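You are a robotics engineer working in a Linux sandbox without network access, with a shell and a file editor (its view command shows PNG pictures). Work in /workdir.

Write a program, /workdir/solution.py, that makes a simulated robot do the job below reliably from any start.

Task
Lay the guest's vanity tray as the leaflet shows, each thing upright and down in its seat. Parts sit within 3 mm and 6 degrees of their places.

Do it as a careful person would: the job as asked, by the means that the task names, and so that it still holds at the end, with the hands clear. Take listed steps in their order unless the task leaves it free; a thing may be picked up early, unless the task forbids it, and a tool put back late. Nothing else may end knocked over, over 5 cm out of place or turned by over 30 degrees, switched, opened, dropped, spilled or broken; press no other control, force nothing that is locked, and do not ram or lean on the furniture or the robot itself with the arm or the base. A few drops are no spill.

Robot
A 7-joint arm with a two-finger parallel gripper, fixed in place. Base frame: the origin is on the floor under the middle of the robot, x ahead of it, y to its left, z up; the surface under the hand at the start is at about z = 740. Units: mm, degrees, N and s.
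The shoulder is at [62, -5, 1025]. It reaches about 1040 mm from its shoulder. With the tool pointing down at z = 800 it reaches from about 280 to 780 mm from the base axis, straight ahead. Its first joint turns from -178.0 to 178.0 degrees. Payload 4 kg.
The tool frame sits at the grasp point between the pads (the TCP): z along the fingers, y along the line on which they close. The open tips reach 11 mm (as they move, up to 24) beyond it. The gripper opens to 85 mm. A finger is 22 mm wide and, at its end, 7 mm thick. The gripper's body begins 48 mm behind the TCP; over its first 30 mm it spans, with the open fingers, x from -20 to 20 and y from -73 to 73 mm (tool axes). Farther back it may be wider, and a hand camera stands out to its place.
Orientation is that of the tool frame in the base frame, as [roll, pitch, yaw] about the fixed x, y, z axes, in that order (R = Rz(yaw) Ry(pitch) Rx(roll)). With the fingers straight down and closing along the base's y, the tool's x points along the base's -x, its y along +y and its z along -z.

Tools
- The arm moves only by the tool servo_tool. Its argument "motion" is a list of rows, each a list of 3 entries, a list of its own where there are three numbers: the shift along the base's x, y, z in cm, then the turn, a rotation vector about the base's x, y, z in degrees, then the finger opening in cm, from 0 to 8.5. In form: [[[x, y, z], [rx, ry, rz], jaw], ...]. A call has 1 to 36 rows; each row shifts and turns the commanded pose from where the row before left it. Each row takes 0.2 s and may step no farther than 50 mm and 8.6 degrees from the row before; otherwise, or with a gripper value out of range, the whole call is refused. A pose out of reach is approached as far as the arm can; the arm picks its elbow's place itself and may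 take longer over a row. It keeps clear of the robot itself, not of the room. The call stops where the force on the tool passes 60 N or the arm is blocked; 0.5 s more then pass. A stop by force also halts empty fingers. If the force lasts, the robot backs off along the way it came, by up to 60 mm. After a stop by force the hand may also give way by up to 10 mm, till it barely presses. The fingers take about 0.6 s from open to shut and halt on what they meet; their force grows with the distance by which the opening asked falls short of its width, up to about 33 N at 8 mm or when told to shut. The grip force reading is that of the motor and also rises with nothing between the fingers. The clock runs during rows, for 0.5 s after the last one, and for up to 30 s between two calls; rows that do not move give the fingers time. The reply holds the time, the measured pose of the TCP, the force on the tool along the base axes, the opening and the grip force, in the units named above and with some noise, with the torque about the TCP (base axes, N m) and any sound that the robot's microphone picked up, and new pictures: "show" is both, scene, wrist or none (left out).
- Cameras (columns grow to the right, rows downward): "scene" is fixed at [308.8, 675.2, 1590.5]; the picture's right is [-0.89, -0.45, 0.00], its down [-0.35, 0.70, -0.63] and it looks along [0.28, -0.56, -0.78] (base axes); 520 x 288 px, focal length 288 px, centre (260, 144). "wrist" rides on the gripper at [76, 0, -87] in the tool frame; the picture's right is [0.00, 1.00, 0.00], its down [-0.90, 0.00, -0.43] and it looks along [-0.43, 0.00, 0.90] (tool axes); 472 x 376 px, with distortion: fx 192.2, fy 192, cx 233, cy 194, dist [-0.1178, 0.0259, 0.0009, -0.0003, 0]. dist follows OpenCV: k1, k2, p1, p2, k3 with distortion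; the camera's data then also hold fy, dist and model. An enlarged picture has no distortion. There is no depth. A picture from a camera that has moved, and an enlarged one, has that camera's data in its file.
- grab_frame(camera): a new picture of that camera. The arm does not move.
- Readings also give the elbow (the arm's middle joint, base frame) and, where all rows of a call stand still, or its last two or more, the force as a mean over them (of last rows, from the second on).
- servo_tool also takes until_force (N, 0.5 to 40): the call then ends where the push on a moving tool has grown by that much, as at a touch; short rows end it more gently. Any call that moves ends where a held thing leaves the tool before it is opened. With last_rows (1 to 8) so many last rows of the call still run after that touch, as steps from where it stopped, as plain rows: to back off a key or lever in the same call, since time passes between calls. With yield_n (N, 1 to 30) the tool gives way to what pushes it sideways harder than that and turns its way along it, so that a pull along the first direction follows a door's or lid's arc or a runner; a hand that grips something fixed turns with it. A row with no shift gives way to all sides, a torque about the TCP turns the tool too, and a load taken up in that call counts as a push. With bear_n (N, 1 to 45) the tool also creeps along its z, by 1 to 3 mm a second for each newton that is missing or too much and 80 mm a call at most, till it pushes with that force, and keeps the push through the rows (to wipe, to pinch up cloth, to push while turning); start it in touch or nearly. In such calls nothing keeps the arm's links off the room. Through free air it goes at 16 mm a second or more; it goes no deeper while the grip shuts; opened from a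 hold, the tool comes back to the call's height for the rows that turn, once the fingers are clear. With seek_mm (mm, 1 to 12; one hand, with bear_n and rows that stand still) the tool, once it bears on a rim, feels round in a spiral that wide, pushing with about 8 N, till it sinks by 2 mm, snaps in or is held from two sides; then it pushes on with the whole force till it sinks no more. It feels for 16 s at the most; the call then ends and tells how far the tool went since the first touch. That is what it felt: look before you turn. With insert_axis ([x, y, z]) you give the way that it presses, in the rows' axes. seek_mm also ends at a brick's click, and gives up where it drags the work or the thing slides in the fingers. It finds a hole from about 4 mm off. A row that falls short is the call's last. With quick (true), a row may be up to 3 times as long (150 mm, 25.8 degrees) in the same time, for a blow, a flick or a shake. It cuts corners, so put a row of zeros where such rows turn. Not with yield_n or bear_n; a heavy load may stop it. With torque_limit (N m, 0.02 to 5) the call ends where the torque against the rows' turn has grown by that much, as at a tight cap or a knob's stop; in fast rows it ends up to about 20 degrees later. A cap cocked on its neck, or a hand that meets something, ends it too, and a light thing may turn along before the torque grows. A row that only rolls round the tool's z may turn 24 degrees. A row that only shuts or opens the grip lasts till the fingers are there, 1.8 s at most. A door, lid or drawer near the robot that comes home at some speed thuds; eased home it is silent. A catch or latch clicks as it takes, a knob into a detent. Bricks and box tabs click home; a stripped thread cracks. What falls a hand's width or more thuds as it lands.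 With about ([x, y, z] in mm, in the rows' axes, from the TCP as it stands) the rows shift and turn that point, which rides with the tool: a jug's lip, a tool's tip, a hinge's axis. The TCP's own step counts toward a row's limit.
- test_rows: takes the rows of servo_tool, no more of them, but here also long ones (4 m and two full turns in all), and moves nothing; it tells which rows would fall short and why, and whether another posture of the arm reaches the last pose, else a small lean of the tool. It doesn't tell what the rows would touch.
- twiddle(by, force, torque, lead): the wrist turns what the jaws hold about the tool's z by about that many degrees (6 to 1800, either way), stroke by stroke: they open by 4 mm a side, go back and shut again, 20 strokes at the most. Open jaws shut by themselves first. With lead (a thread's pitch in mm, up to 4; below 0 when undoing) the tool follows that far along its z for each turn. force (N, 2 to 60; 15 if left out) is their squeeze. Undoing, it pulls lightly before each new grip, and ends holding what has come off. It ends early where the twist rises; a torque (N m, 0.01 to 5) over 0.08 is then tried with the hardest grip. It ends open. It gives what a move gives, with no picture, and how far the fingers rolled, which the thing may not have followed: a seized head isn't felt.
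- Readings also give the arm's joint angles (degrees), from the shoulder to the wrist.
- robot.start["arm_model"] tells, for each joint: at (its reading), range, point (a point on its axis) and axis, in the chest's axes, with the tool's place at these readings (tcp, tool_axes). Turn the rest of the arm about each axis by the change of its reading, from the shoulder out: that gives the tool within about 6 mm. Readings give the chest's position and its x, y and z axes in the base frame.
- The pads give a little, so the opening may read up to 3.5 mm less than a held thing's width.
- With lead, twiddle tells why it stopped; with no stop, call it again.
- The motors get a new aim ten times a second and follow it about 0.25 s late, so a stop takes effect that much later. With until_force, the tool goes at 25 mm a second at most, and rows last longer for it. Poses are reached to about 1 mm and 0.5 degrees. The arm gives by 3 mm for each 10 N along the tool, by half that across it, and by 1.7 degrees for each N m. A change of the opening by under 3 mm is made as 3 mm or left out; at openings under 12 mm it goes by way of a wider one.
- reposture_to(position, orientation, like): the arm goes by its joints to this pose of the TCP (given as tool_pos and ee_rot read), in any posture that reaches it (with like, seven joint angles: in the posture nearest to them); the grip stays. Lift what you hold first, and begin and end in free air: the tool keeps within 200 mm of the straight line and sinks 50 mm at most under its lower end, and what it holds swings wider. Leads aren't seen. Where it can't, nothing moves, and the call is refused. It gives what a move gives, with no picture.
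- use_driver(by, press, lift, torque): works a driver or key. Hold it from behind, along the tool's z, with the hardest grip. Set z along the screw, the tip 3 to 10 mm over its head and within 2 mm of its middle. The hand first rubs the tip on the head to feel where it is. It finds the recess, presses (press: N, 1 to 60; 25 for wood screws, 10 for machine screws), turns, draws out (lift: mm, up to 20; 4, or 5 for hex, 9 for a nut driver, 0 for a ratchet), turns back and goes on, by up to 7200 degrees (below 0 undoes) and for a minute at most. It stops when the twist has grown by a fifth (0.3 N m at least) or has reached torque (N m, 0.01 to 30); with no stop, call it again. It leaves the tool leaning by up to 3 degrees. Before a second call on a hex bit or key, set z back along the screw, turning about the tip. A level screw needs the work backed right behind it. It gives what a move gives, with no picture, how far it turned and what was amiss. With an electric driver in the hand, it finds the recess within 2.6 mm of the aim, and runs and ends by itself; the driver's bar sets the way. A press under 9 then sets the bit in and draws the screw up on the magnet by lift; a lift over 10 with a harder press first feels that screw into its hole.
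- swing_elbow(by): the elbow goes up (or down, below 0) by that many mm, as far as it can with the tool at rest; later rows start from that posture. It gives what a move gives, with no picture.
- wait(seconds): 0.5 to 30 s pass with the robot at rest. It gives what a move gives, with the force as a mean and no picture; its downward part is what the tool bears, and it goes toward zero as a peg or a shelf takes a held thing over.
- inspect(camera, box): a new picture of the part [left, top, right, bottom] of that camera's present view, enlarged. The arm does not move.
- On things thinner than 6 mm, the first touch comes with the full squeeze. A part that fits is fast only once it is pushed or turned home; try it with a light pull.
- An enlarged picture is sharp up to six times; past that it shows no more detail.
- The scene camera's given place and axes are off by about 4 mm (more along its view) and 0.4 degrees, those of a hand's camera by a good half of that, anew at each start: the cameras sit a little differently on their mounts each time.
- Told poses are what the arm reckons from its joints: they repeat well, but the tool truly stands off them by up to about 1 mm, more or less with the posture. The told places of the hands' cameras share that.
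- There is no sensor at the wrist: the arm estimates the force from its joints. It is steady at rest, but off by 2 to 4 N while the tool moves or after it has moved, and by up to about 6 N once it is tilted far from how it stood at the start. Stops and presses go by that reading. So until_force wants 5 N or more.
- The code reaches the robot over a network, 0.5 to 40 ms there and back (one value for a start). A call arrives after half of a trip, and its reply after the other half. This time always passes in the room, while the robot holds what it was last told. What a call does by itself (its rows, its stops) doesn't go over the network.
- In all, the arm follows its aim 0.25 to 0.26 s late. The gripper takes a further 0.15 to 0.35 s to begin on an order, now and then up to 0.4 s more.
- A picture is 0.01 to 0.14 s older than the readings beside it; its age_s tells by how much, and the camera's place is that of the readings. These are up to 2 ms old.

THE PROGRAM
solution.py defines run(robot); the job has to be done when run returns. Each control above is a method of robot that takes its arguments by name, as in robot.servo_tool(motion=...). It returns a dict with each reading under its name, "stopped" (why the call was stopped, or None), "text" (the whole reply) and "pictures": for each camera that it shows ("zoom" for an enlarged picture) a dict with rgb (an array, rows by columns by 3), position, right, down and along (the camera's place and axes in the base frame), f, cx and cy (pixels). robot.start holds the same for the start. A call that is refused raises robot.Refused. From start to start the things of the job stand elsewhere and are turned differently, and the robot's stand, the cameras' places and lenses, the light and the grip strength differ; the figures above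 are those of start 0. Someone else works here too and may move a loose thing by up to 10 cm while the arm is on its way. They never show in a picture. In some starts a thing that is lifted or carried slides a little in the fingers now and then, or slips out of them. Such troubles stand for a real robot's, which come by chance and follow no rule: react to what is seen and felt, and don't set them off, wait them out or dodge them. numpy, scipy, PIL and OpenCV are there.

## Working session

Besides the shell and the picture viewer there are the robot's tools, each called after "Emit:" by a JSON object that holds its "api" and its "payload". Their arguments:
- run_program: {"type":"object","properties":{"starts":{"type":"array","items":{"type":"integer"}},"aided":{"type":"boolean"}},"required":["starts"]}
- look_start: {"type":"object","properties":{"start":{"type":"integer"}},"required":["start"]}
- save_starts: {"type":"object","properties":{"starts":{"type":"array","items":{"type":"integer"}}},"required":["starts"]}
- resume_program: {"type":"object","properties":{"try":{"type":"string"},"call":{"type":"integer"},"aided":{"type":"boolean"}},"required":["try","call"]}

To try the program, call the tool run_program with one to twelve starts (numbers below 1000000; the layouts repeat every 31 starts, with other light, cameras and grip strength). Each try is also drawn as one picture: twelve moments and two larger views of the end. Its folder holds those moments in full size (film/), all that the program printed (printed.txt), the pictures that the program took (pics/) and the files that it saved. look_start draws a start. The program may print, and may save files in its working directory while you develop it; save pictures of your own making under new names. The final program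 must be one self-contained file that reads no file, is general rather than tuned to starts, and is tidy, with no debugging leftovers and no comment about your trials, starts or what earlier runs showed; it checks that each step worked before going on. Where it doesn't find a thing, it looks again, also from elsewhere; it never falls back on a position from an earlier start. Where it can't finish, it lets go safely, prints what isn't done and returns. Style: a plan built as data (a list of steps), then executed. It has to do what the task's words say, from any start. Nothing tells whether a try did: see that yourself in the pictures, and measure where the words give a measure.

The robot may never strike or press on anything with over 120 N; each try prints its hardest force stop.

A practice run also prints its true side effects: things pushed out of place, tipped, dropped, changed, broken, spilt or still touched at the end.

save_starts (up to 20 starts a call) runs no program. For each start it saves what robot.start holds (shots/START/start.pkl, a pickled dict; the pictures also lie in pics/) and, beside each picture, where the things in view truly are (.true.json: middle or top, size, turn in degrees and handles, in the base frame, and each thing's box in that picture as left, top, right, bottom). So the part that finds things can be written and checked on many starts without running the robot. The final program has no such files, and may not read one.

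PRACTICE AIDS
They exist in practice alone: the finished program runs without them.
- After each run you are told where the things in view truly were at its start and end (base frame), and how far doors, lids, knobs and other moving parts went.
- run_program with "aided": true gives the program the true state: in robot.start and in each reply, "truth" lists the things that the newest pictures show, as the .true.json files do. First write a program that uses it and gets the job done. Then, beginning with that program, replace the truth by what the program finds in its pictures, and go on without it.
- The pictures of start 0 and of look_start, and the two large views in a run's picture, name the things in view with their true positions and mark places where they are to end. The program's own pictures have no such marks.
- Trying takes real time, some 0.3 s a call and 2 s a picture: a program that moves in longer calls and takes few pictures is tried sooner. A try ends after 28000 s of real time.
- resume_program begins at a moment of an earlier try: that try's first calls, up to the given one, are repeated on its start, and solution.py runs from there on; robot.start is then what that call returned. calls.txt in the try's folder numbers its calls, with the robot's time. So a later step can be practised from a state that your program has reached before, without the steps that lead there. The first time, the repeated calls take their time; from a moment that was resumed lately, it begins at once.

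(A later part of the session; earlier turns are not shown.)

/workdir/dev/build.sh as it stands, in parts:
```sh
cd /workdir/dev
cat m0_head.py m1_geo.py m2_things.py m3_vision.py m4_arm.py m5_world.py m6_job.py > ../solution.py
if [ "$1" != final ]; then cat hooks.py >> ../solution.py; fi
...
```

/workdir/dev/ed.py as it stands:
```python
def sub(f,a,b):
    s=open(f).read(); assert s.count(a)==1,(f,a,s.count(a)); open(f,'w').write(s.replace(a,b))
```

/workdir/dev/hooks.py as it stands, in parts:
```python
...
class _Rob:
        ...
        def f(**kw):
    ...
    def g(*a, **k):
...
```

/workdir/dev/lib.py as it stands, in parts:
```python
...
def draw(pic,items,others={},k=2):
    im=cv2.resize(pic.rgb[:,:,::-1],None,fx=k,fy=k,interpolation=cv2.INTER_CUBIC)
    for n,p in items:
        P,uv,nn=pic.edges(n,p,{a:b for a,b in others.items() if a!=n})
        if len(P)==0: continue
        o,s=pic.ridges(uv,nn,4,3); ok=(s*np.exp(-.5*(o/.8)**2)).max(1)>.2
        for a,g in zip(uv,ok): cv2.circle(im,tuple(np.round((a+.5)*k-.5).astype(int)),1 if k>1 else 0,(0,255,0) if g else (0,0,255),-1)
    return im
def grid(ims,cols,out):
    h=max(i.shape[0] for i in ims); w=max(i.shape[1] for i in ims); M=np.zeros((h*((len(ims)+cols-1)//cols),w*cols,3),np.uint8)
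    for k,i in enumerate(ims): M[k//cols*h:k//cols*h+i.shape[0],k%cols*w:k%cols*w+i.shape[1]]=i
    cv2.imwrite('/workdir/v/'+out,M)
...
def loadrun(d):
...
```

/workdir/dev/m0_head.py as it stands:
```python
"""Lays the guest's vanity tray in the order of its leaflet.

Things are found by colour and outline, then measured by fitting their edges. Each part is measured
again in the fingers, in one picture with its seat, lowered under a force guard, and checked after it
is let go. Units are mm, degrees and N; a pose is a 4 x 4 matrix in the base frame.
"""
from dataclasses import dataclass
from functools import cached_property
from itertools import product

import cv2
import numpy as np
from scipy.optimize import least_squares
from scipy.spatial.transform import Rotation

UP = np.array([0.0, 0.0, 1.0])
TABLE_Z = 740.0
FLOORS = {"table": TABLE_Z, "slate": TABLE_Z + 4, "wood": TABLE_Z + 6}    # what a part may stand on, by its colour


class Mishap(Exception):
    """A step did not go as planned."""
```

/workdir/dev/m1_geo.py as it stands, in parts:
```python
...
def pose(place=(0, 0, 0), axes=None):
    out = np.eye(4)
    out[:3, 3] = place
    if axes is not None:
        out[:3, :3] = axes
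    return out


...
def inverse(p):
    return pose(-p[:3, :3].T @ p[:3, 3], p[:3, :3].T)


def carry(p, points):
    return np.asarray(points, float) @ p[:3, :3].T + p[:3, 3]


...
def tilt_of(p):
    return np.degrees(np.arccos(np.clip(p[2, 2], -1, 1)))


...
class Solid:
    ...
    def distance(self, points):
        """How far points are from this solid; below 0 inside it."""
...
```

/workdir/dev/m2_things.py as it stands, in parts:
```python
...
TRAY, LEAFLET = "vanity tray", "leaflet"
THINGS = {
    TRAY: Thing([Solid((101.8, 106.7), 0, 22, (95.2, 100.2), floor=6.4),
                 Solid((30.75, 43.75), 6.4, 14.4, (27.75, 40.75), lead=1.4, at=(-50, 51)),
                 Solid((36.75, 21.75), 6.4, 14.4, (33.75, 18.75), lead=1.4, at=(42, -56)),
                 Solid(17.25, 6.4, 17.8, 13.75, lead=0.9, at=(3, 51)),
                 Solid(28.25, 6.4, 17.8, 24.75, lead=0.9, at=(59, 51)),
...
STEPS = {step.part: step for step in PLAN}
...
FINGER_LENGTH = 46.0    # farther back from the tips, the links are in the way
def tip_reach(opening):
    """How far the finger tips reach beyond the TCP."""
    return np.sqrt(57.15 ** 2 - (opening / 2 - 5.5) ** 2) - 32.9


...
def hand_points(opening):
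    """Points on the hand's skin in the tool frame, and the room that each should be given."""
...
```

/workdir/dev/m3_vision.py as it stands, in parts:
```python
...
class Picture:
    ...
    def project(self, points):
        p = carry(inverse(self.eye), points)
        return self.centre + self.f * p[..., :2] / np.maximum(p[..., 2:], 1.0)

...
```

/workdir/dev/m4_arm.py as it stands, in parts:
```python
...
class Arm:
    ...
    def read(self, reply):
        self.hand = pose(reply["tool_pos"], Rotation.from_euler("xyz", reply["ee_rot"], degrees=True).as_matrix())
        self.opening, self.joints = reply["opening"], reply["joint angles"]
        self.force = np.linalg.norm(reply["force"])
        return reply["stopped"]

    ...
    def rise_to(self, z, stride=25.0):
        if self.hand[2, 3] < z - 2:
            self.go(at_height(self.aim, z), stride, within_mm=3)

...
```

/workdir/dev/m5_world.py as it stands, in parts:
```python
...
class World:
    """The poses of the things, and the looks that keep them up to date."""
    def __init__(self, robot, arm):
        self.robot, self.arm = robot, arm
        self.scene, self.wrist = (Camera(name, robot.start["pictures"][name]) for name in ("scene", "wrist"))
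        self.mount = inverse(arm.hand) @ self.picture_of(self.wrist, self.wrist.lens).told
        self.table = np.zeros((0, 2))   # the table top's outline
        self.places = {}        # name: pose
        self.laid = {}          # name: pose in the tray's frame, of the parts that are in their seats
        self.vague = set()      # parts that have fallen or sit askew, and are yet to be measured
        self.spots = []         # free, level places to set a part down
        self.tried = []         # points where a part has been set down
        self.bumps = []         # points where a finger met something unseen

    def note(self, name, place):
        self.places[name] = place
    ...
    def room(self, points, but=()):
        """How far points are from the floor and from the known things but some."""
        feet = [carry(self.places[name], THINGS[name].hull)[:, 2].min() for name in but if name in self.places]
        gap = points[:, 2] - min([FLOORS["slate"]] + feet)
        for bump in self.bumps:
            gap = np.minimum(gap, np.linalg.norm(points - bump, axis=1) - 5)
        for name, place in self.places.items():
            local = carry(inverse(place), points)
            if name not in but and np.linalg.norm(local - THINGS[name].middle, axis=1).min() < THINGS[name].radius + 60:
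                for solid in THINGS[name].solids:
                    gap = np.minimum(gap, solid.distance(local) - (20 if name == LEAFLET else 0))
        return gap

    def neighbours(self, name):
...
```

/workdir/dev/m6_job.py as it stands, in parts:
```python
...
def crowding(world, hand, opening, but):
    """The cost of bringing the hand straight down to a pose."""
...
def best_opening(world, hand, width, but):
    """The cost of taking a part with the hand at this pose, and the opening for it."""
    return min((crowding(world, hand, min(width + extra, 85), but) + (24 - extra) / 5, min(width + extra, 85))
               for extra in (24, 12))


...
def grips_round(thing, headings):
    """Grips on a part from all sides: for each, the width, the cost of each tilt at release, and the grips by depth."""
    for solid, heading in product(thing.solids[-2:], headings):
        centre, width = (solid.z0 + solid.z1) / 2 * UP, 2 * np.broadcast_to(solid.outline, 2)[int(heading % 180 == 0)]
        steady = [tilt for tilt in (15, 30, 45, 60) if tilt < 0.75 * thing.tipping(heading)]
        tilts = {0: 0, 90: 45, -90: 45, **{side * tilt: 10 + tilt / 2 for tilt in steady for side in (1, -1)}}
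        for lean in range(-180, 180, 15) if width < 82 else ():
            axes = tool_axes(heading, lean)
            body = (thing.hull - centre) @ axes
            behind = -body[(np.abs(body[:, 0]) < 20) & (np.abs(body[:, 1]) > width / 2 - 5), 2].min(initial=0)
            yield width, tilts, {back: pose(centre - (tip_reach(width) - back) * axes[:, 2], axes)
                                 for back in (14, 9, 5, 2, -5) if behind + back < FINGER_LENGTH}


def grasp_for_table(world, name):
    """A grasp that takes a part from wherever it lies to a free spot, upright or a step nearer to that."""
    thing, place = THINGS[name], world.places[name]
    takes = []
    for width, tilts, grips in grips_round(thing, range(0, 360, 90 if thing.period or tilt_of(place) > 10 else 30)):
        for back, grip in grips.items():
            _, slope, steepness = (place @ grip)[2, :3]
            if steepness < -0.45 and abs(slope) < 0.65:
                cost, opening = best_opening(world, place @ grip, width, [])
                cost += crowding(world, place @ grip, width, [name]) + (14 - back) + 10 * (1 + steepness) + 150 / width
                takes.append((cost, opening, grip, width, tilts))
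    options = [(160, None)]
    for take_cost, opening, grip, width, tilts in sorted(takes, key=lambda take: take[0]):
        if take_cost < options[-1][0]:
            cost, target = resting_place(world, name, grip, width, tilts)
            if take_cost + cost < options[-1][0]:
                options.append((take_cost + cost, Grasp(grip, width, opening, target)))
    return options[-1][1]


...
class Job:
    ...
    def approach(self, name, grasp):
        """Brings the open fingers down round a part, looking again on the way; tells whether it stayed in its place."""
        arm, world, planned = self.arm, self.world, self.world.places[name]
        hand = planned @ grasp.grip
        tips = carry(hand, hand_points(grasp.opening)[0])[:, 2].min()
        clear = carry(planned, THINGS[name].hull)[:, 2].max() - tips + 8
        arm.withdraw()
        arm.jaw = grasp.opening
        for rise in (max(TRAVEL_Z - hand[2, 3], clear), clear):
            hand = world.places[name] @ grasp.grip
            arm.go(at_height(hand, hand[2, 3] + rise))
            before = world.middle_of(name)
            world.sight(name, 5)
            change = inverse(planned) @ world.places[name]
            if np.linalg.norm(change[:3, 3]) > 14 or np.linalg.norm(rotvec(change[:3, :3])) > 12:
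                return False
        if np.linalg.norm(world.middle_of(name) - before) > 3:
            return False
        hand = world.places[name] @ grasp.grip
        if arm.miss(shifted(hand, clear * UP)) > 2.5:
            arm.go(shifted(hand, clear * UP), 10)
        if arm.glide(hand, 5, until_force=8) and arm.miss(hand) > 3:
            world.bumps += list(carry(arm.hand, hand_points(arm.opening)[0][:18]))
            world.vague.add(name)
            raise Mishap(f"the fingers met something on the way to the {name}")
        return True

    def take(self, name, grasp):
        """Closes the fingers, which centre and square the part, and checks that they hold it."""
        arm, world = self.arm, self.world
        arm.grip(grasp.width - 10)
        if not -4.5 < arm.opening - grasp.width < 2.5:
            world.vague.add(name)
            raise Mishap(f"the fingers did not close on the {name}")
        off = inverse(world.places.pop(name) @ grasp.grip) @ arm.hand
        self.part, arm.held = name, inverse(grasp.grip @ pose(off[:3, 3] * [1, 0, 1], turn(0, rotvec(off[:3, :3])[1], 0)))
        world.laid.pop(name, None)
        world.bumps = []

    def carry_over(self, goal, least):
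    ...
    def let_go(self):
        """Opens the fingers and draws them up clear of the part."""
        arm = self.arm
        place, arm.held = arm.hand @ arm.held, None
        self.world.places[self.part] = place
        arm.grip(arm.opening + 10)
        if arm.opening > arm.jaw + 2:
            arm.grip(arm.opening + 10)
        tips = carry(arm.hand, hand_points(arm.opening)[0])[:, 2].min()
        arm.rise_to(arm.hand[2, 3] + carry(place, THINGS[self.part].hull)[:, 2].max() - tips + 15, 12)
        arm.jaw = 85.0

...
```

```bash
cd /workdir; grep -h -A16 "NOTE DROP lotion" runs/026_start{11,97,99}/dbg.txt | grep -e "MOVED lotion" -e "DROP" | cut -c1-110; for s in 11 97 99; do grep -h "fit lotion miniature (3, 3, 3" runs/026_start$s/dbg.txt | head -3 | cut -c50-125; done; grep -h -B3 -A1 "jar parts tray" runs/026_start97/dbg.txt | grep -e "parts tray" | cut -c1-100; cd dev; python3 - <<'E'
from lib import *
ims=[]
for d in ('026_start11','026_start97','026_start99'):
    L=loadrun(d); idx=[i for i,v in enumerate(L) if 'trace' in v['stack'] and any(f[0]=='lotion miniature' for f in v['fits'])]
    for i in (idx[1],idx[2]) if d[-2:]!='11' else (idx[5],idx[6]):
        v=L[i]; f=[f for f in v['fits'] if f[0]=='lotion miniature'][-1]
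        im=draw(v['P'],[(f[0],f[1])],v['places'],k=2); c=(v['P'].project(carry(f[1],THINGS[f[0]].middle))*2).astype(int)
        ims.append(im[max(c[1]-170,0):c[1]+170,max(c[0]-200,0):c[0]+200])
grid(ims,3,'a.png')
E
```

```text
   NOTE DROP lotion miniature h 45 tilt 43
      MOVED lotion miniature [690.0, -134.0, 764.0] yaw 129.0 tilt 79 [739.0, 789.0] was [630.0, -166.0, 836.0
      MOVED lotion miniature [692.0, -137.0, 763.0] yaw 120.0 tilt 80 [739.0, 788.0] was [690.0, -134.0, 764.0
   NOTE DROP lotion miniature h 39 tilt 0
      MOVED lotion miniature [688.0, -148.0, 753.0] yaw -92.0 tilt 90 [739.0, 767.0] was [633.0, -101.0, 838.0
   NOTE DROP lotion miniature h 34 tilt 31
      MOVED lotion miniature [595.0, -99.0, 764.0] yaw 122.0 tilt 100 [742.0, 786.0] was [593.0, -154.0, 822.0
      MOVED lotion miniature [596.0, -94.0, 761.0] yaw 108.0 tilt 107 [735.0, 787.0] was [595.0, -99.0, 764.0]
.72/0.46 [665.6, -166.3, 757.0] yaw 137.8 tilt 79.6 by [0.0, 0.0, -0.0]
.74/0.49 [662.1, -169.6, 756.3] yaw 137.3 tilt 80.2 by [-0.0, -0.0, -0.0]
.73/0.50 [661.8, -169.3, 757.0] yaw 136.8 tilt 80.5 by [0.0, 0.0, -0.0]
.76/0.51 [646.6, -145.5, 751.8] yaw 87.9 tilt 89.3 by [-0.0, -0.0, -0.0]
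.64/0.39 [646.7, -143.8, 751.1] yaw 87.2 tilt 88.0 by [0.1, 0.0, -0.1]
.74/0.48 [646.7, -144.8, 753.1] yaw 87.8 tilt 89.7 by [0.0, 0.0, 0.0]
.85/0.63 [590.6, -131.8, 774.0] yaw 172.3 tilt 107.9 by [0.0, 0.0, 0.0]
.84/0.61 [617.4, -134.4, 772.8] yaw -170.7 tilt 107.0 by [-0.0, 0.0, 0.0]
.85/0.65 [729.7, -75.8, 752.6] yaw -146.5 tilt 89.6 by [-0.0, 0.0, -0.0]
      TRUTH jar parts tray [616.0, -256.0, 746.0] yaw -92.0 tilt 0 [740.0, 753.0] was [616.0, -258.0
      MOVED jar parts tray [617.0, -248.0, 784.0] yaw -92.0 tilt 22 [740.0, 828.0] was [616.0, -257.
      MOVED jar parts tray [628.0, -224.0, 746.0] yaw -89.0 tilt 0 [740.0, 753.0] was [617.0, -248.0
```

View /workdir/v/a.png

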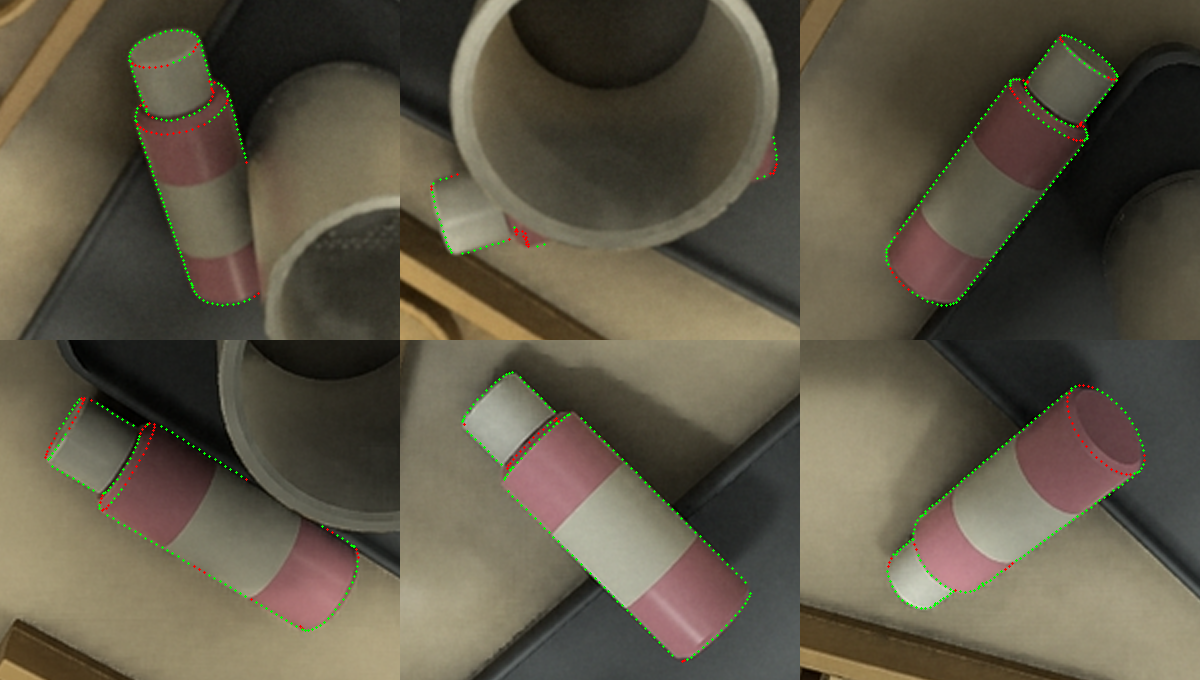

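```bash
cd /workdir; python3 - <<'E'
import glob,re,collections
R=collections.defaultdict(collections.Counter)
for d in glob.glob('runs/01[4-9]*')+glob.glob('runs/02*'):
    try: t=open(d+'/dbg.txt').read()
    except: continue
    for n,o in re.findall(r'\ntake ([a-z ]+)\n.* op ([0-9.]+)',t): R[n][round(float(o)*2)/2]+=1
for n,c in R.items(): print(n,sorted(c.items()))
E
```

```text
divider strip [(6.0, 94), (26.0, 1), (26.5, 1), (27.0, 1), (28.5, 1), (35.5, 2), (36.0, 9), (37.5, 3)]
soap rest [(54.0, 86), (55.0, 2), (80.0, 2)]
guest soap [(42.0, 78), (68.0, 4)]
lotion miniature [(8.0, 1), (10.0, 1), (11.5, 1), (18.5, 4), (19.0, 1), (19.5, 1), (25.0, 1), (25.5, 58), (26.0, 34), (28.5, 1), (29.0, 4)]
pumice stone [(36.0, 77), (36.5, 2), (66.0, 1), (67.5, 1)]
cotton jar [(46.0, 4), (46.5, 12), (47.0, 30), (47.5, 28), (48.0, 12)]
jar stopper [(15.5, 18), (16.0, 66), (46.0, 1), (48.0, 2), (48.5, 2), (49.0, 4)]
rinsing cup [(54.0, 12), (54.5, 13), (55.0, 29), (55.5, 22), (56.0, 18), (58.5, 1), (62.5, 1)]
```

```bash
cd /workdir/dev; python3 - <<'E'
from ed import sub
f='m6_job.py'
sub(f,'''    for solid, heading in product(thing.solids[-2:], headings):
        centre, width = (solid.z0 + solid.z1) / 2 * UP, 2 * np.broadcast_to(solid.outline, 2)[int(heading % 180 == 0)]
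''','''    holds = [(solid, (solid.z0 + solid.z1) / 2) for solid in thing.solids[-2:]]
    holds += [(solid, solid.z1 - 8) for solid in thing.solids if solid.z1 - solid.z0 > 60 and solid.hole is None]
    for (solid, height), heading in product(holds, headings):
        centre, width = height * UP, 2 * np.broadcast_to(solid.outline, 2)[int(heading % 180 == 0)]
''')
sub(f,'''            yield width, tilts, {back: pose(centre - (tip_reach(width) - back) * axes[:, 2], axes)
                                 for back in (14, 9, 5, 2, -5) if behind + back < FINGER_LENGTH}
''','''            for back in (14, 9, 5, 2, -width / 12):
                grip = pose(centre - (tip_reach(width) - back) * axes[:, 2], axes)
                fingers = carry(grip, hand_points(width)[0])
                if behind + back < FINGER_LENGTH and all(other is solid or other.distance(fingers).min() > 1
                                                         for other in thing.solids):
                    yield grip, width, back, tilts
''')
sub(f,'''"""Grips on a part from all sides: for each, the width, the cost of each tilt at release, and the grips by depth."""''','''"""Grips on a part from all sides, each with its width, its depth, and the cost of each tilt at release."""''')
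sub(f,'''    for width, tilts, grips in grips_round(thing, range(0, 360, 90 if thing.period or tilt_of(place) > 10 else 30)):
        for back, grip in grips.items():
            _, slope, steepness = (place @ grip)[2, :3]
            if steepness < -0.45 and abs(slope) < 0.65:
                cost, opening = best_opening(world, place @ grip, width, [])
                cost += crowding(world, place @ grip, width, [name]) + (14 - back) + 10 * (1 + steepness) + 150 / width
                takes.append((cost, opening, grip, width, tilts))
''','''    for grip, width, back, tilts in grips_round(thing, range(0, 360, 90 if thing.period or tilt_of(place) > 10 else 30)):
        hand = place @ grip
        _, slope, steepness = hand[2, :3]
        if steepness < -0.45 and abs(slope) < 0.65 and lowest_tip(hand, width) > world.ledges.get(name, 0):
            cost, opening = best_opening(world, hand, width, [])
            cost += crowding(world, hand, width, [name]) + (14 - back) + 10 * (1 + steepness) + 150 / width
            takes.append((cost, opening, grip, width, tilts))
''')
sub(f,'''        if not -4.5 < arm.opening - grasp.width < 2.5:
            world.vague.add(name)
''','''        if arm.opening > grasp.width + 2:
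            world.ledges[name] = min(lowest_tip(arm.hand, arm.opening) + 6, RIM_Z)
        if not -4.5 < arm.opening - grasp.width <= 2:
            world.vague.add(name)
''')
sub(f,'''        world.bumps = []
''','''        world.bumps, world.ledges = [], {}
''')
sub(f,'''        tips = carry(hand, hand_points(grasp.opening)[0])[:, 2].min()
        clear = carry(planned, THINGS[name].hull)[:, 2].max() - tips + 8
''','''        clear = carry(planned, THINGS[name].hull)[:, 2].max() - lowest_tip(hand, grasp.opening) + 8
''')
sub(f,'''        tips = carry(arm.hand, hand_points(arm.opening)[0])[:, 2].min()
        arm.rise_to(arm.hand[2, 3] + carry(place, THINGS[self.part].hull)[:, 2].max() - tips + 15, 12)
''','''        top = carry(place, THINGS[self.part].hull)[:, 2].max()
        arm.rise_to(arm.hand[2, 3] + top - lowest_tip(arm.hand, arm.opening) + 15, 12)
''')
s=open('m2_things.py').read().rstrip('\n')
open('m2_things.py','w').write(s+'''


def lowest_tip(hand, opening):
    return carry(hand, hand_points(opening)[0])[:, 2].min()


''')
sub('m0_head.py','''by its colour
''','''by its colour
RIM_Z = TABLE_Z + 14    # the top of a parts tray's rim
''')
f='m5_world.py'
sub(f,'''        self.bumps = []         # points where a finger met something unseen
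''','''        self.bumps = []         # points where a finger met something unseen
        self.ledges = {}        # name: the height below which the fingers pinch something else along with that part
''')
sub(f,'''        feet = [carry(self.places[name], THINGS[name].hull)[:, 2].min() for name in but if name in self.places]
        gap = points[:, 2] - min([FLOORS["slate"]] + feet)
        for bump in self.bumps:
            gap = np.minimum(gap, np.linalg.norm(points - bump, axis=1) - 5)
        for name, place in self.places.items():
            local = carry(inverse(place), points)
            if name not in but and np.linalg.norm(local - THINGS[name].middle, axis=1).min() < THINGS[name].radius + 60:
                for solid in THINGS[name].solids:
                    gap = np.minimum(gap, solid.distance(local) - (20 if name == LEAFLET else 0))
        return gap
''','''        floor, gaps = FLOORS["slate"], [np.linalg.norm(points - bump, axis=1) - 5 for bump in self.bumps]
        for name, place in self.places.items():
            thing, local = THINGS[name], carry(inverse(place), points)
            beyond = np.linalg.norm(local - thing.middle, axis=1).min() - thing.radius
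            if name in STEPS and beyond < 5:
                floor = np.clip(carry(place, thing.hull)[:, 2].min(), TABLE_Z, floor)
            if name not in but and beyond < 60:
                gaps += [solid.distance(local) - (20 if name == LEAFLET else 0) for solid in thing.solids]
        return np.min(gaps + [points[:, 2] - floor], 0)
''')
E
cat > t_grasp.py <<'E'
from lib import *
import sys
def world_at(v):
    w=World.__new__(World); w.places=dict(v['places']); w.laid=dict(v['laid']); w.table=v['table']; w.spots=v['spots']; w.tried=[]; w.bumps=[]; w.ledges={}; w.vague=set(); return w
for d in sorted(glob.glob('/workdir/runs/026*')):
    L=loadrun(d.split('/')[-1]); seen=set()
    for i,v in enumerate(L):
        if 'move_aside' in v['stack'] and 'approach' in v['stack'] and v['fits']:
            n=v['fits'][0][0]; p=v['places'].get(n)
            if p is None or (n,tuple((p[:3,3]//15))) in seen or 'strip' in n: continue
            seen.add((n,tuple((p[:3,3]//15)))); w=world_at(v); out=[]
            for ledge in (0,754)[:1+('lotion' in n)]:
                w.ledges={n:ledge}; t=time.process_time(); g=grasp_for_table(w,n)
                out.append('none' if g is None else 'w%.0f h%.0f tip%.0f steep%.0f ->tilt%.0f %.0fs'%(g.width,carry(g.grip,tip_reach(g.width)*UP)[2],lowest_tip(p@g.grip,g.width),180-tilt_of(p@g.grip),tilt_of(g.target),time.process_time()-t))
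            print(d[23:],n[:9],'tilt%.0f'%tilt_of(p),' | '.join(out))
E
python3 t_grasp.py
```

```text
101 guest soa tilt9 w68 h7 tip750 steep9 ->tilt0 2s
103 rinsing c tilt90 w56 h46 tip752 steep15 ->tilt90 0s
103 rinsing c tilt91 w56 h38 tip759 steep31 ->tilt0 2s
11 lotion mi tilt80 none | none
11 rinsing c tilt0 w56 h32 tip767 steep45 ->tilt0 1s
5 soap rest tilt23 w54 h7 tip745 steep23 ->tilt0 1s
5 cotton ja tilt71 w48 h29 tip760 steep26 ->tilt0 2s
97 lotion mi tilt90 w26 h30 tip746 steep45 ->tilt90 1s | none
97 lotion mi tilt90 w26 h55 tip750 steep30 ->tilt0 3s | w26 h32 tip755 steep0 ->tilt90 1s
99 lotion mi tilt108 w26 h32 tip752 steep18 ->tilt90 3s | w26 h32 tip756 steep18 ->tilt90 1s
99 lotion mi tilt107 w26 h32 tip752 steep17 ->tilt90 2s | w26 h32 tip756 steep17 ->tilt90 1s
99 lotion mi tilt90 w26 h53 tip743 steep30 ->tilt0 2s | w26 h32 tip755 steep0 ->tilt90 0s
99 lotion mi tilt90 w26 h55 tip746 steep30 ->tilt0 2s | w26 h32 tip755 steep0 ->tilt90 0s
99 lotion mi tilt90 w26 h55 tip746 steep30 ->tilt0 2s | w26 h32 tip755 steep0 ->tilt90 0s
```

```bash
cd /workdir; ls; ls dev; cat dev/build.sh; wc -l dev/m*.py
```

```text
__pycache__
dev
ev.sh
f.sh
mont.py
pics
runs
seg.sh
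shots
slips.sh
solution.py
start0
v
base0.py
build.sh
cal2.py
cal3.py
cal4.py
cal_parts.py
cal_tray.py
calib.py
col.pkl
colstat.py
drops.py
ed.py
geo.py
hooks.py
lib.py
m0_head.py
m1_geo.py
m2_things.py
m3_vision.py
m4_arm.py
m5_world.py
m6_job.py
old
rect.py
show.py
t1.py
t_aim.py
t_cm.py
t_col.py
t_col2.py
t_crop.py
t_end.py
t_free.py
t_g.py
t_grasp.py
t_held.py
t_hover.py
t_leaf.py
t_leaf2.py
t_leaf3.py
t_leaf4.py
t_merit.py
t_plan.py
t_press.py
t_rest.py
t_rev.py
t_room.py
t_seat.py
t_seat2.py
t_seat3.py
t_soap.py
t_sp.py
t_survey.py
t_tab.py
t_tone.py
t_tr2.py
t_trace.py
t_tray.py
t_wide.py
t_z.py
cd /workdir/dev
cat m0_head.py m1_geo.py m2_things.py m3_vision.py m4_arm.py m5_world.py m6_job.py > ../solution.py
if [ "$1" != final ]; then cat hooks.py >> ../solution.py; fi
if [ "$1" = drops ]; then cat drops.py >> ../solution.py; echo "_DROP.update($2)" >> ../solution.py; fi
python3 -m py_compile ../solution.py && wc -l ../solution.py
   25 dev/m0_head.py
  174 dev/m1_geo.py
  146 dev/m2_things.py
  415 dev/m3_vision.py
  140 dev/m4_arm.py
  283 dev/m5_world.py
  439 dev/m6_job.py
 1622 total
```

```bash
cd /workdir; cat dev/m0_head.py dev/m1*.py
```

```text
"""Lays the guest's vanity tray in the order of its leaflet.

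Things are found by colour and outline, then measured by fitting their edges. Each part is measured
again in the fingers, in one picture with its seat, lowered under a force guard, and checked after it
is let go. Units are mm, degrees and N; a pose is a 4 x 4 matrix in the base frame.
"""
from dataclasses import dataclass
from functools import cached_property
from itertools import product

import cv2
import numpy as np
from scipy.optimize import least_squares
from scipy.spatial.transform import Rotation

UP = np.array([0.0, 0.0, 1.0])
TABLE_Z = 740.0
FLOORS = {"table": TABLE_Z, "slate": TABLE_Z + 4, "wood": TABLE_Z + 6}    # what a part may stand on, by its colour
RIM_Z = TABLE_Z + 14    # the top of a parts tray's rim


class Mishap(Exception):
    """A step did not go as planned."""


# ---------------------------------------------------------------- geometry

def unit(v):
    return v / np.maximum(np.linalg.norm(v, axis=-1, keepdims=True), 1e-9)


def turn(*rotvec):
    return Rotation.from_rotvec(rotvec, degrees=True).as_matrix()


def rotvec(matrix):
    return Rotation.from_matrix(matrix).as_rotvec(degrees=True)


def pose(place=(0, 0, 0), axes=None):
    out = np.eye(4)
    out[:3, 3] = place
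    if axes is not None:
        out[:3, :3] = axes
    return out


def flat(x, y, z, yaw=0.0):
    return pose((x, y, z), turn(0, 0, yaw))


def inverse(p):
    return pose(-p[:3, :3].T @ p[:3, 3], p[:3, :3].T)


def carry(p, points):
    return np.asarray(points, float) @ p[:3, :3].T + p[:3, 3]


def shifted(p, by):
    return pose(p[:3, 3] + by, p[:3, :3])


def yaw_of(p):
    return np.degrees(np.arctan2(p[1, 0], p[0, 0]))


def tilt_of(p):
    return np.degrees(np.arccos(np.clip(p[2, 2], -1, 1)))


def wrap(angle, period=360.0):
    return (angle + period / 2) % period - period / 2


class Solid:
    """An upright prism. An outline is a radius or a pair of half sides.

    A hole goes down to `floor`, and its mouth is chamfered down by `lead`.
    """

    def __init__(self, outline, z0, z1, hole=None, floor=None, lead=0.0, at=(0, 0), rounding=0.0):
        self.outline, self.z0, self.z1, self.rounding = outline, z0, z1, rounding
        self.hole, self.floor, self.lead = hole, z0 if floor is None else floor, lead
        self.at = np.array([at[0], at[1], 0.0])

    @staticmethod
    def ring(outline, step):
        """Points along an outline and their outward normals."""
        if np.isscalar(outline):
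            count = 4 * int(np.ceil(1.6 * outline / step))
            angle = (np.arange(count) + 0.5) * 2 * np.pi / count
            normal = np.stack([np.cos(angle), np.sin(angle), 0 * angle], 1)
            return outline * normal, normal
        points, normals = [], []
        for axis in (0, 1):
            count = int(np.ceil(2 * outline[1 - axis] / step))
            for side in (-1, 1):
                p, n = np.zeros((count, 3)), np.zeros((count, 3))
                p[:, 1 - axis] = ((2 * np.arange(count) + 1) / count - 1) * max(outline[1 - axis] - 1, 0.5)
                p[:, axis], n[:, axis] = side * outline[axis], side
                points.append(p)
                normals.append(n)
        return np.vstack(points), np.vstack(normals)

    def edges(self, eye, step):
        """Points on edges and contours as seen from eye, their tangents, and points just off them."""
        eye = eye - self.at
        r = self.rounding
        points, normals = self.ring(np.subtract(self.outline, r), step)
        found = [(points + z * UP, normals, np.tile(cap, (len(points), 1)))
                 for z, cap in ((self.z1 - r, UP), (self.z0 + r, -UP))]
        heights = np.linspace(self.z0 + r, self.z1 - r, int((self.z1 - self.z0) / step) + 2)[1:-1, None] * UP
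        core = np.subtract(self.outline, r)
        if np.isscalar(core):
            bearing = np.arctan2(eye[1], eye[0])
            spread = np.arccos(min(self.outline / max(np.hypot(eye[0], eye[1]), 1e-6), 1.0))
            for side in (-1, 1):
                a = bearing + side * spread
                faces = [np.array([np.cos(a + d), np.sin(a + d), 0]) for d in (0, -0.3, 0.3)]
                found.append((core * faces[0] + heights, *(np.tile(f, (len(heights), 1)) for f in faces[1:])))
        else:
            for sx, sy in ((1, 1), (1, -1), (-1, 1), (-1, -1)):
                faces = ([sx, 0.0, 0], [0, sy, 0.0])
                found.append(([sx * core[0], sy * core[1], 0] + heights, *(np.tile(f, (len(heights), 1)) for f in faces)))
        points, first, second = (np.vstack(column) for column in zip(*found))
        tangent, outward = unit(np.cross(first, second)), unit(first + second)
        sight = unit(eye - points)
        contour = np.sum(first * sight, 1) * np.sum(second * sight, 1) < 0
        across = unit(np.cross(tangent, sight))
        across *= np.sign(np.sum(across * outward, 1, keepdims=True))
        outward = np.where(contour[:, None], across, outward)
        keep = contour | (r < 2)
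        points = points + r * outward
        probes = np.where(keep[:, None], points + 0.3 * outward, [0, 0, (self.z0 + self.z1) / 2])
        if self.hole is not None:
            ring, normals = self.ring(self.hole, step)
            along = np.cross(normals, UP)
            points = np.vstack([points, ring + (self.z1 - self.lead) * UP, ring + self.floor * UP])
            probes = np.vstack([probes, ring + (self.z1 + 0.3) * UP, ring - 0.3 * normals + (self.floor + 0.3) * UP])
            tangent = np.vstack([tangent, along, along])
        return points + self.at, tangent, probes + self.at

    @staticmethod
    def span(outline, origin, rays):
        """Where rays enter and leave an endless prism."""
        if np.isscalar(outline):
            a = np.maximum(np.sum(rays[:, :2] ** 2, 1), 1e-9)
            b = rays[:, :2] @ origin[:2]
            square = b * b - a * (origin[:2] @ origin[:2] - outline ** 2)
            root = np.sqrt(np.maximum(square, 0))
            return (-b - root) / a, (-b + root) / a
        low = (-np.array(outline) - origin[:2]) / rays[:, :2]
        high = (np.array(outline) - origin[:2]) / rays[:, :2]
        return np.minimum(low, high).max(1), np.maximum(low, high).min(1)

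    def hides(self, eye, points, grow=0.0):
        """Which points lie behind this solid, grown by `grow`, as seen from eye."""
        rays = points - eye
        rays = np.where(np.abs(rays) < 1e-6, 1e-6, rays)
        origin = eye - self.at
        low, high = (self.z0 - grow - origin[2]) / rays[:, 2], (self.z1 + grow - origin[2]) / rays[:, 2]
        enter, leave = self.span(np.add(self.outline, grow), origin, rays)
        enter = np.maximum(np.maximum(enter, np.minimum(low, high)), 0)
        leave = np.minimum(np.minimum(leave, np.maximum(low, high)), 1)
        hidden = leave > enter
        if self.hole is not None:
            hole_in, hole_out = self.span(np.subtract(self.hole, grow), origin, rays)
            lowest = origin[2] + np.minimum(enter * rays[:, 2], leave * rays[:, 2])
            hidden &= (hole_in > enter) | (hole_out < leave) | (lowest < self.floor - 0.01)
        return hidden

    def distance(self, points):
        """How far points are from this solid; below 0 inside it."""
        p = points - self.at

        def beyond(outline):
            if np.isscalar(outline):
                return np.hypot(p[:, 0], p[:, 1]) - outline
            return joined(np.abs(p[:, 0]) - outline[0], np.abs(p[:, 1]) - outline[1])

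        def joined(a, b):
            return np.hypot(np.maximum(a, 0), np.maximum(b, 0)) + np.minimum(np.maximum(a, b), 0)

        gap = joined(beyond(self.outline), np.maximum(p[:, 2] - self.z1, self.z0 - p[:, 2]))
        if self.hole is not None:
            gap = np.maximum(gap, -np.maximum(beyond(self.hole), self.floor - p[:, 2]))
        return gap

    @cached_property
    def hull(self):
        """Points round the foot, the waist and the top."""
        ring = self.ring(self.outline, max(np.max(self.outline) / 10, 7))[0]
        if not np.isscalar(self.outline):
            corners = np.array([[1, 1, 0], [1, -1, 0], [-1, 1, 0], [-1, -1, 0]])
            ring = np.vstack([ring, corners * [*np.subtract(self.outline, 0.3 * self.rounding), 0]])
        return np.vstack([ring + self.at + z * UP for z in np.linspace(self.z0, self.z1, 3)])
```

```bash
cd /workdir; cat dev/m2*.py dev/m4*.py
```

```text
# ---------------------------------------------------------------- the things and the plan

@dataclass
class Thing:
    """A shape with its origin in the middle of its foot."""
    solids: list
    colours: dict       # how much each colour speaks for it
    period: float       # the turn about its own z after which it is the same; 0 if it is round
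    ways: tuple = ()    # rotation vectors of the ways in which it can lie on its side

    @cached_property
    def hull(self):
        return np.vstack([solid.hull for solid in self.solids])

    @cached_property
    def core(self):
        """Points spread through its body."""
        return np.vstack([share * solid.hull + (1 - share) * solid.hull.mean(0)
                          for solid in self.solids for share in (0.5, 0.85)])

    @cached_property
    def height(self):
        return self.hull[:, 2].max()

    @cached_property
    def middle(self):
        return self.height / 2 * UP

    @cached_property
    def radius(self):
        return np.linalg.norm(self.hull - self.middle, axis=1).max()

    @cached_property
    def flip(self):
        """The turn that swaps its ends."""
        return pose(self.height * UP, turn(180, 0, 0))

    def tipping(self, heading):
        """The tilt toward a heading beyond which it falls over."""
        spread = (self.hull - self.hull.mean(0)) @ turn(0, 0, heading)
        heights = [-(spread @ turn(0, tilt, 0)[2]).min() for tilt in range(0, 180, 2)]
        return 2 * np.argmax(np.diff(heights) < -0.05)

    def resting(self, x, y, z, axes):
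        """Its pose with these axes, its middle over (x, y) and its lowest point at z."""
        middle = axes @ self.middle
        return pose((x - middle[0], y - middle[1], z - (self.hull @ axes[2]).min()), axes)


TRAY, LEAFLET = "vanity tray", "leaflet"
THINGS = {
    TRAY: Thing([Solid((101.8, 106.7), 0, 22, (95.2, 100.2), floor=6.4),
                 Solid((30.75, 43.75), 6.4, 14.4, (27.75, 40.75), lead=1.4, at=(-50, 51)),
                 Solid((36.75, 21.75), 6.4, 14.4, (33.75, 18.75), lead=1.4, at=(42, -56)),
                 Solid(17.25, 6.4, 17.8, 13.75, lead=0.9, at=(3, 51)),
                 Solid(28.25, 6.4, 17.8, 24.75, lead=0.9, at=(59, 51)),
                 Solid(32.25, 6.4, 17.8, 28.75, lead=0.9, at=(-50, -56)),
                 *[Solid((4, 2.7), 6.4, 22, at=(x, y)) for x in (-91, 91) for y in (-0.75, -13.25)]],
                {"wood": 1, "yellow": 0, "brown": 0.3, "teal": 0, "pink": 0, "pale": 0, "black": 0}, 360),
    LEAFLET: Thing([Solid((210, 1.5), 0, 300)], {"paper": 1, "pale": -0.3}, 360),
    "divider strip": Thing([Solid((93.7, 2.7), 0, 35.8)], {"brown": 1}, 180, ((90, 0, 0),)),
    "soap rest": Thing([Solid((27.1, 40.1), 0, 23.5, (23.7, 37.3), floor=3)],
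                       {"teal": 1, "pale": 0, "paper": 0.3, "slate": -0.5}, 180, ((90, 0, 0), (0, 90, 0))),
    "guest soap": Thing([Solid((21, 34), 0, 32, rounding=7.5)], {"yellow": 1}, 180, ((0, 90, 0), (90, 0, 0))),
    "lotion miniature": Thing([Solid(13.1, 0, 63.6, rounding=0.8), Solid(9.5, 65, 81.6, rounding=0.8)],
                              {"pink": 2, "pale": 0.4, "paper": 0.6}, 0, ((90, 0, 0),)),
    "cotton jar": Thing([Solid(23.9, 0, 71.7, 20.5, floor=6, lead=1)],
                        {"teal": 1, "yellow": -0.2, "black": 0}, 0, ((90, 0, 0),)),
    "jar stopper": Thing([Solid(19.8, 0, 8), Solid(24.4, 8, 14.4, rounding=1.2), Solid(8.1, 14.4, 29.5, rounding=2)],
                         {"brown": 1}, 0, ((135, 0, 0), (60, 0, 0))),
    "pumice stone": Thing([Solid((33.2, 18), 0, 27.6, rounding=5)], {"pale": 1, "paper": 1}, 180, ((90, 0, 0), (0, 90, 0))),
    "rinsing cup": Thing([Solid(28, 0, 84.6, 24.5, floor=6, lead=1)],
                         {"pale": 1, "paper": 1, "black": 0}, 0, ((90, 0, 0),)),
}


@dataclass
class Step:
    """One picture of the leaflet."""
    part: str
    base: str           # what it is put into
    seat: tuple         # where its foot comes to stand, in the base's frame
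    depth: float        # how far the seat's rim stands above that
    across: float       # the direction in the part's frame along which the fingers close
    width: float        # the part's width there
    tips: float         # how far above its foot the finger tips end
    play: float = 0.8   # how far it can shift in its seat
    tight: bool = False     # whether it has to be pressed home


PLAN = [
    Step("divider strip", TRAY, (0, -7, 6), depth=16, across=90, width=6, tips=10),
    Step("soap rest", TRAY, (-50, 51, 6), depth=8.5, across=0, width=54, tips=12.5),
    Step("guest soap", "soap rest", (0, 0, 4), depth=19.5, across=0, width=42, tips=15, play=2.7),
    Step("lotion miniature", TRAY, (3, 51, 6), depth=12, across=0, width=26, tips=38),
    Step("cotton jar", TRAY, (59, 51, 6), depth=12, across=0, width=48, tips=42),
    Step("jar stopper", "cotton jar", (0, 0, 64), depth=8, across=0, width=16, tips=16, tight=True),
    Step("pumice stone", TRAY, (42, -56, 6), depth=8.5, across=90, width=36, tips=11),
    Step("rinsing cup", TRAY, (-50, -56, 6), depth=12, across=0, width=56, tips=54),
]
STEPS = {step.part: step for step in PLAN}


# ---------------------------------------------------------------- the hand's shape

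FINGER_LENGTH = 46.0    # farther back from the tips, the links are in the way


def tip_reach(opening):
    """How far the finger tips reach beyond the TCP."""
    return np.sqrt(57.15 ** 2 - (opening / 2 - 5.5) ** 2) - 32.9


def hand_solids(opening):
    """What the hand hides from its camera, in the tool frame."""
    tip, half = tip_reach(opening), opening / 2
    solids = [Solid((30, 75), -100, -62)]
    for side in (-1, 1):
        solids += [Solid((11, 4), tip - 45, tip, at=(0, side * (half + 4))),
                   Solid((12, 5), tip - 45, tip - 17, at=(0, side * (half + 12))),
                   Solid((19, 14), -70, tip - 39, at=(0, side * (half + 15))),
                   Solid((19, 35), -70, tip - 52, at=(0, side * (min(half, 13) + 35)))]
    return solids


def hand_points(opening):
    """Points on the hand's skin in the tool frame, and the room that each should be given."""
    tip, half = tip_reach(opening), opening / 2
    found = []
    for back, thickness, wide, room in ((0, 7.5, 11, 1), (9, 7.5, 11, 1), (18, 12, 11, 2), (28, 15, 12, 3),
                                        (38, 24, 19, 4), (50, 30, 20, 5)):
        found += [(x, side * (half + out), tip - back, room)
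                  for x in (-wide, 0, wide) for side in (-1, 1) for out in (0, thickness / 2, thickness)]
    found += [(x, y, -48, 6) for x in (-20, 0, 20) for y in np.linspace(-73, 73, 11)]
    found += [(x, y, z, 8) for x in (-80, -60, -40, 40, 60, 78, 95) for y in (-18, 0, 18) for z in (-72, -110)]
    found += [(x, y, -150, 10) for x in (60, 85) for y in (-45, 0, 45)]
    found += [(47 * np.cos(a), 47 * np.sin(a), z, 10)
              for a in np.arange(12) * np.pi / 6 for z in (-75, -120, -170, -230, -310)]
    found = np.array(found)
    return found[:, :3], found[:, 3]


def lowest_tip(hand, opening):
    return carry(hand, hand_points(opening)[0])[:, 2].min()


# ---------------------------------------------------------------- moving

SHOULDER = np.array([60.0, 0.0, 1025.0])
UPPER_ARM, FOREARM, HAND_LENGTH = 420.8, 314.3, 309.5
TRAVEL_Z = 905.0        # the empty hand clears everything on the table at this height


def tool_axes(heading, lean=0.0):
    """Fingers down with the camera toward the heading, and leaning to point that way."""
    return turn(0, 0, heading) @ turn(0, -lean, 0) @ np.diag([1.0, -1.0, -1.0])


def bearing(hand):
    return np.degrees(np.arctan2(hand[1, 3], hand[0, 3] - SHOULDER[0]))


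def twist(hand):
    """How far the last joint is turned at this pose, roughly."""
    x, y = hand[:3, 0], hand[:3, 1]
    return wrap(np.degrees(np.arctan2(x[1] + y[0], x[0] - y[1])) - bearing(hand))


def in_reach(hand):
    wrist = hand[:3, 3] - HAND_LENGTH * hand[:3, 2] - SHOULDER
    span = np.linalg.norm(wrist)
    if not 330 < span < 712 or np.hypot(wrist[0], wrist[1]) < 170 or abs(twist(hand)) > 140:
        return False
    dip = np.arccos((span ** 2 + FOREARM ** 2 - UPPER_ARM ** 2) / (2 * span * FOREARM))
    forearm = np.cos(dip) * unit(wrist) - np.sin(dip) * unit(UP - wrist * wrist[2] / span ** 2)
    return forearm @ hand[:3, 2] > np.cos(np.radians(108))


def at_height(hand, z):
    """The pose above this one at height z, drawn toward the robot if that brings it into reach."""
    high = shifted(hand, (z - hand[2, 3]) * UP)
    inward = turn(0, 0, bearing(hand)) @ [-1, 0, 0]
    return next(filter(in_reach, (shifted(high, pull * inward) for pull in range(0, 41, 5))), high)


class Arm:
    def __init__(self, robot):
        self.robot = robot
        self.jaw = 85.0
        self.held = None    # the pose of what is held, in the tool frame
        self.read(robot.start)
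        self.aim = self.hand

    def read(self, reply):
        self.hand = pose(reply["tool_pos"], Rotation.from_euler("xyz", reply["ee_rot"], degrees=True).as_matrix())
        self.opening, self.joints = reply["opening"], reply["joint angles"]
        self.force = np.linalg.norm(reply["force"])
        return reply["stopped"]

    def send(self, poses, **options):
        """Commands the hand through poses; tells why it was stopped, if it was."""
        rows = [[((b - a)[:3, 3] / 10).tolist(), rotvec(b[:3, :3] @ a[:3, :3].T).tolist(), self.jaw / 10]
                for a, b in zip([self.aim] + poses, poses)]
        for first in range(0, len(rows), 36):
            stopped = self.read(self.robot.servo_tool(motion=rows[first:first + 36], **options))
            if stopped:
                break
        # Rows count from the commanded pose, which the hand meets only to a millimetre.
        self.aim = self.hand if stopped or self.miss(poses[-1]) > 2.5 else self.way(poses[-1], self.hand)[0](0.25)
        if self.held is not None and (self.opening < self.jaw + 1.5 or "left the tool" in (stopped or "")):
            self.held = None
            raise Mishap("the part slipped out of the fingers")
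        return stopped

    def way(self, start, goal):
        """A straight way as a function of the share gone, and the turn on it; it never winds the last joint up."""
        wound = twist(start) if abs(twist(start)) < 150 else self.joints[6] + wrap(twist(start) - self.joints[6])
        swing = twist(goal) + bearing(goal) - wound - bearing(start)
        rest = rotvec(turn(0, 0, -swing) @ goal[:3, :3] @ start[:3, :3].T)

        def at(share):
            return pose(start[:3, 3] + share * (goal - start)[:3, 3],
                        turn(0, 0, share * swing) @ turn(*(share * rest)) @ start[:3, :3])
        return at, abs(swing) + np.linalg.norm(rest)

    def glide(self, goal, stride=40.0, **options):
        """Moves straight to a pose with a soft start and end, by `stride` mm a row at most."""
        at, angle = self.way(self.aim, goal)
        need = max(np.linalg.norm((goal - self.aim)[:3, 3]) / stride, angle / 7.5)
        paces = [1.0]
        while sum(paces) / max(paces) < need or (len(paces) < 3 and need > 0.3):
            count = len(paces) + 1
            paces = [min(i + 1, count - i, 3) for i in range(count)]
        return self.send([at(share) for share in np.cumsum(paces) / sum(paces)], **options)

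    def miss(self, goal):
        return max(np.linalg.norm((goal - self.hand)[:3, 3]), np.linalg.norm(rotvec(goal[:3, :3] @ self.hand[:3, :3].T)))

    def go(self, goal, stride=40.0, within_mm=2.0, **options):
        """Moves to a pose, and checks that it got there."""
        for _ in range(3):
            if self.glide(goal, stride, **options) or self.force > 14:
                raise Mishap("the arm met something on its way")
            if self.miss(goal) < within_mm:
                return
        if self.miss(goal) > 3:
            raise Mishap("the arm does not get where it should")

    def rise_to(self, z, stride=25.0):
        if self.hand[2, 3] < z - 2:
            self.go(at_height(self.aim, z), stride, within_mm=3)

    def withdraw(self):
        """Lifts the hand over everything, and straightens the arm if it has drifted into a twisted posture."""
        if max(abs(self.joints[2]), abs(self.joints[4])) > 70 or self.joints[5] < 0:
            self.glide(at_height(self.aim, max(self.aim[2, 3], TRAVEL_Z + 90)), 25)
            heading = bearing(self.hand)
            self.read(self.robot.reposture_to(position=(turn(0, 0, heading) @ [520, 0, 1020]).tolist(),
                                              orientation=[180, 0, heading], like=[heading, 25, 0, 80, 0, 75, 0]))
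            self.aim = self.hand
        self.rise_to(TRAVEL_Z)

    def park(self):
        """Takes the hand well clear of the table."""
        heading = bearing(self.hand)
        self.go(pose(turn(0, 0, heading) @ [500, 0, 1020], tool_axes(heading)), within_mm=10)

    def press(self, goal, force, inward=0.0):
        """Lowers the hand to a pose and beyond till it meets that force, then eases off.

        Under a heavy load the arm gives outward; `inward` makes up for that.
        """
        beyond = shifted(goal, turn(0, 0, bearing(goal)) @ [-inward, 0, -1 - 0.6 * force])
        if not self.glide(beyond, 2.5, until_force=force):
            self.aim = beyond
            self.send([shifted(goal, (self.hand - goal)[2, 3] * UP)])

    def feel_in(self, force):
        """Feels round for the seat on whose rim the held part bears, and pushes the part in."""
        self.send([self.aim] * 4, bear_n=force, seek_mm=2.5, insert_axis=[0, 0, -1])

    def grip(self, opening):
        self.jaw = float(np.clip(opening, 0, 85))
        self.send([self.aim])
```

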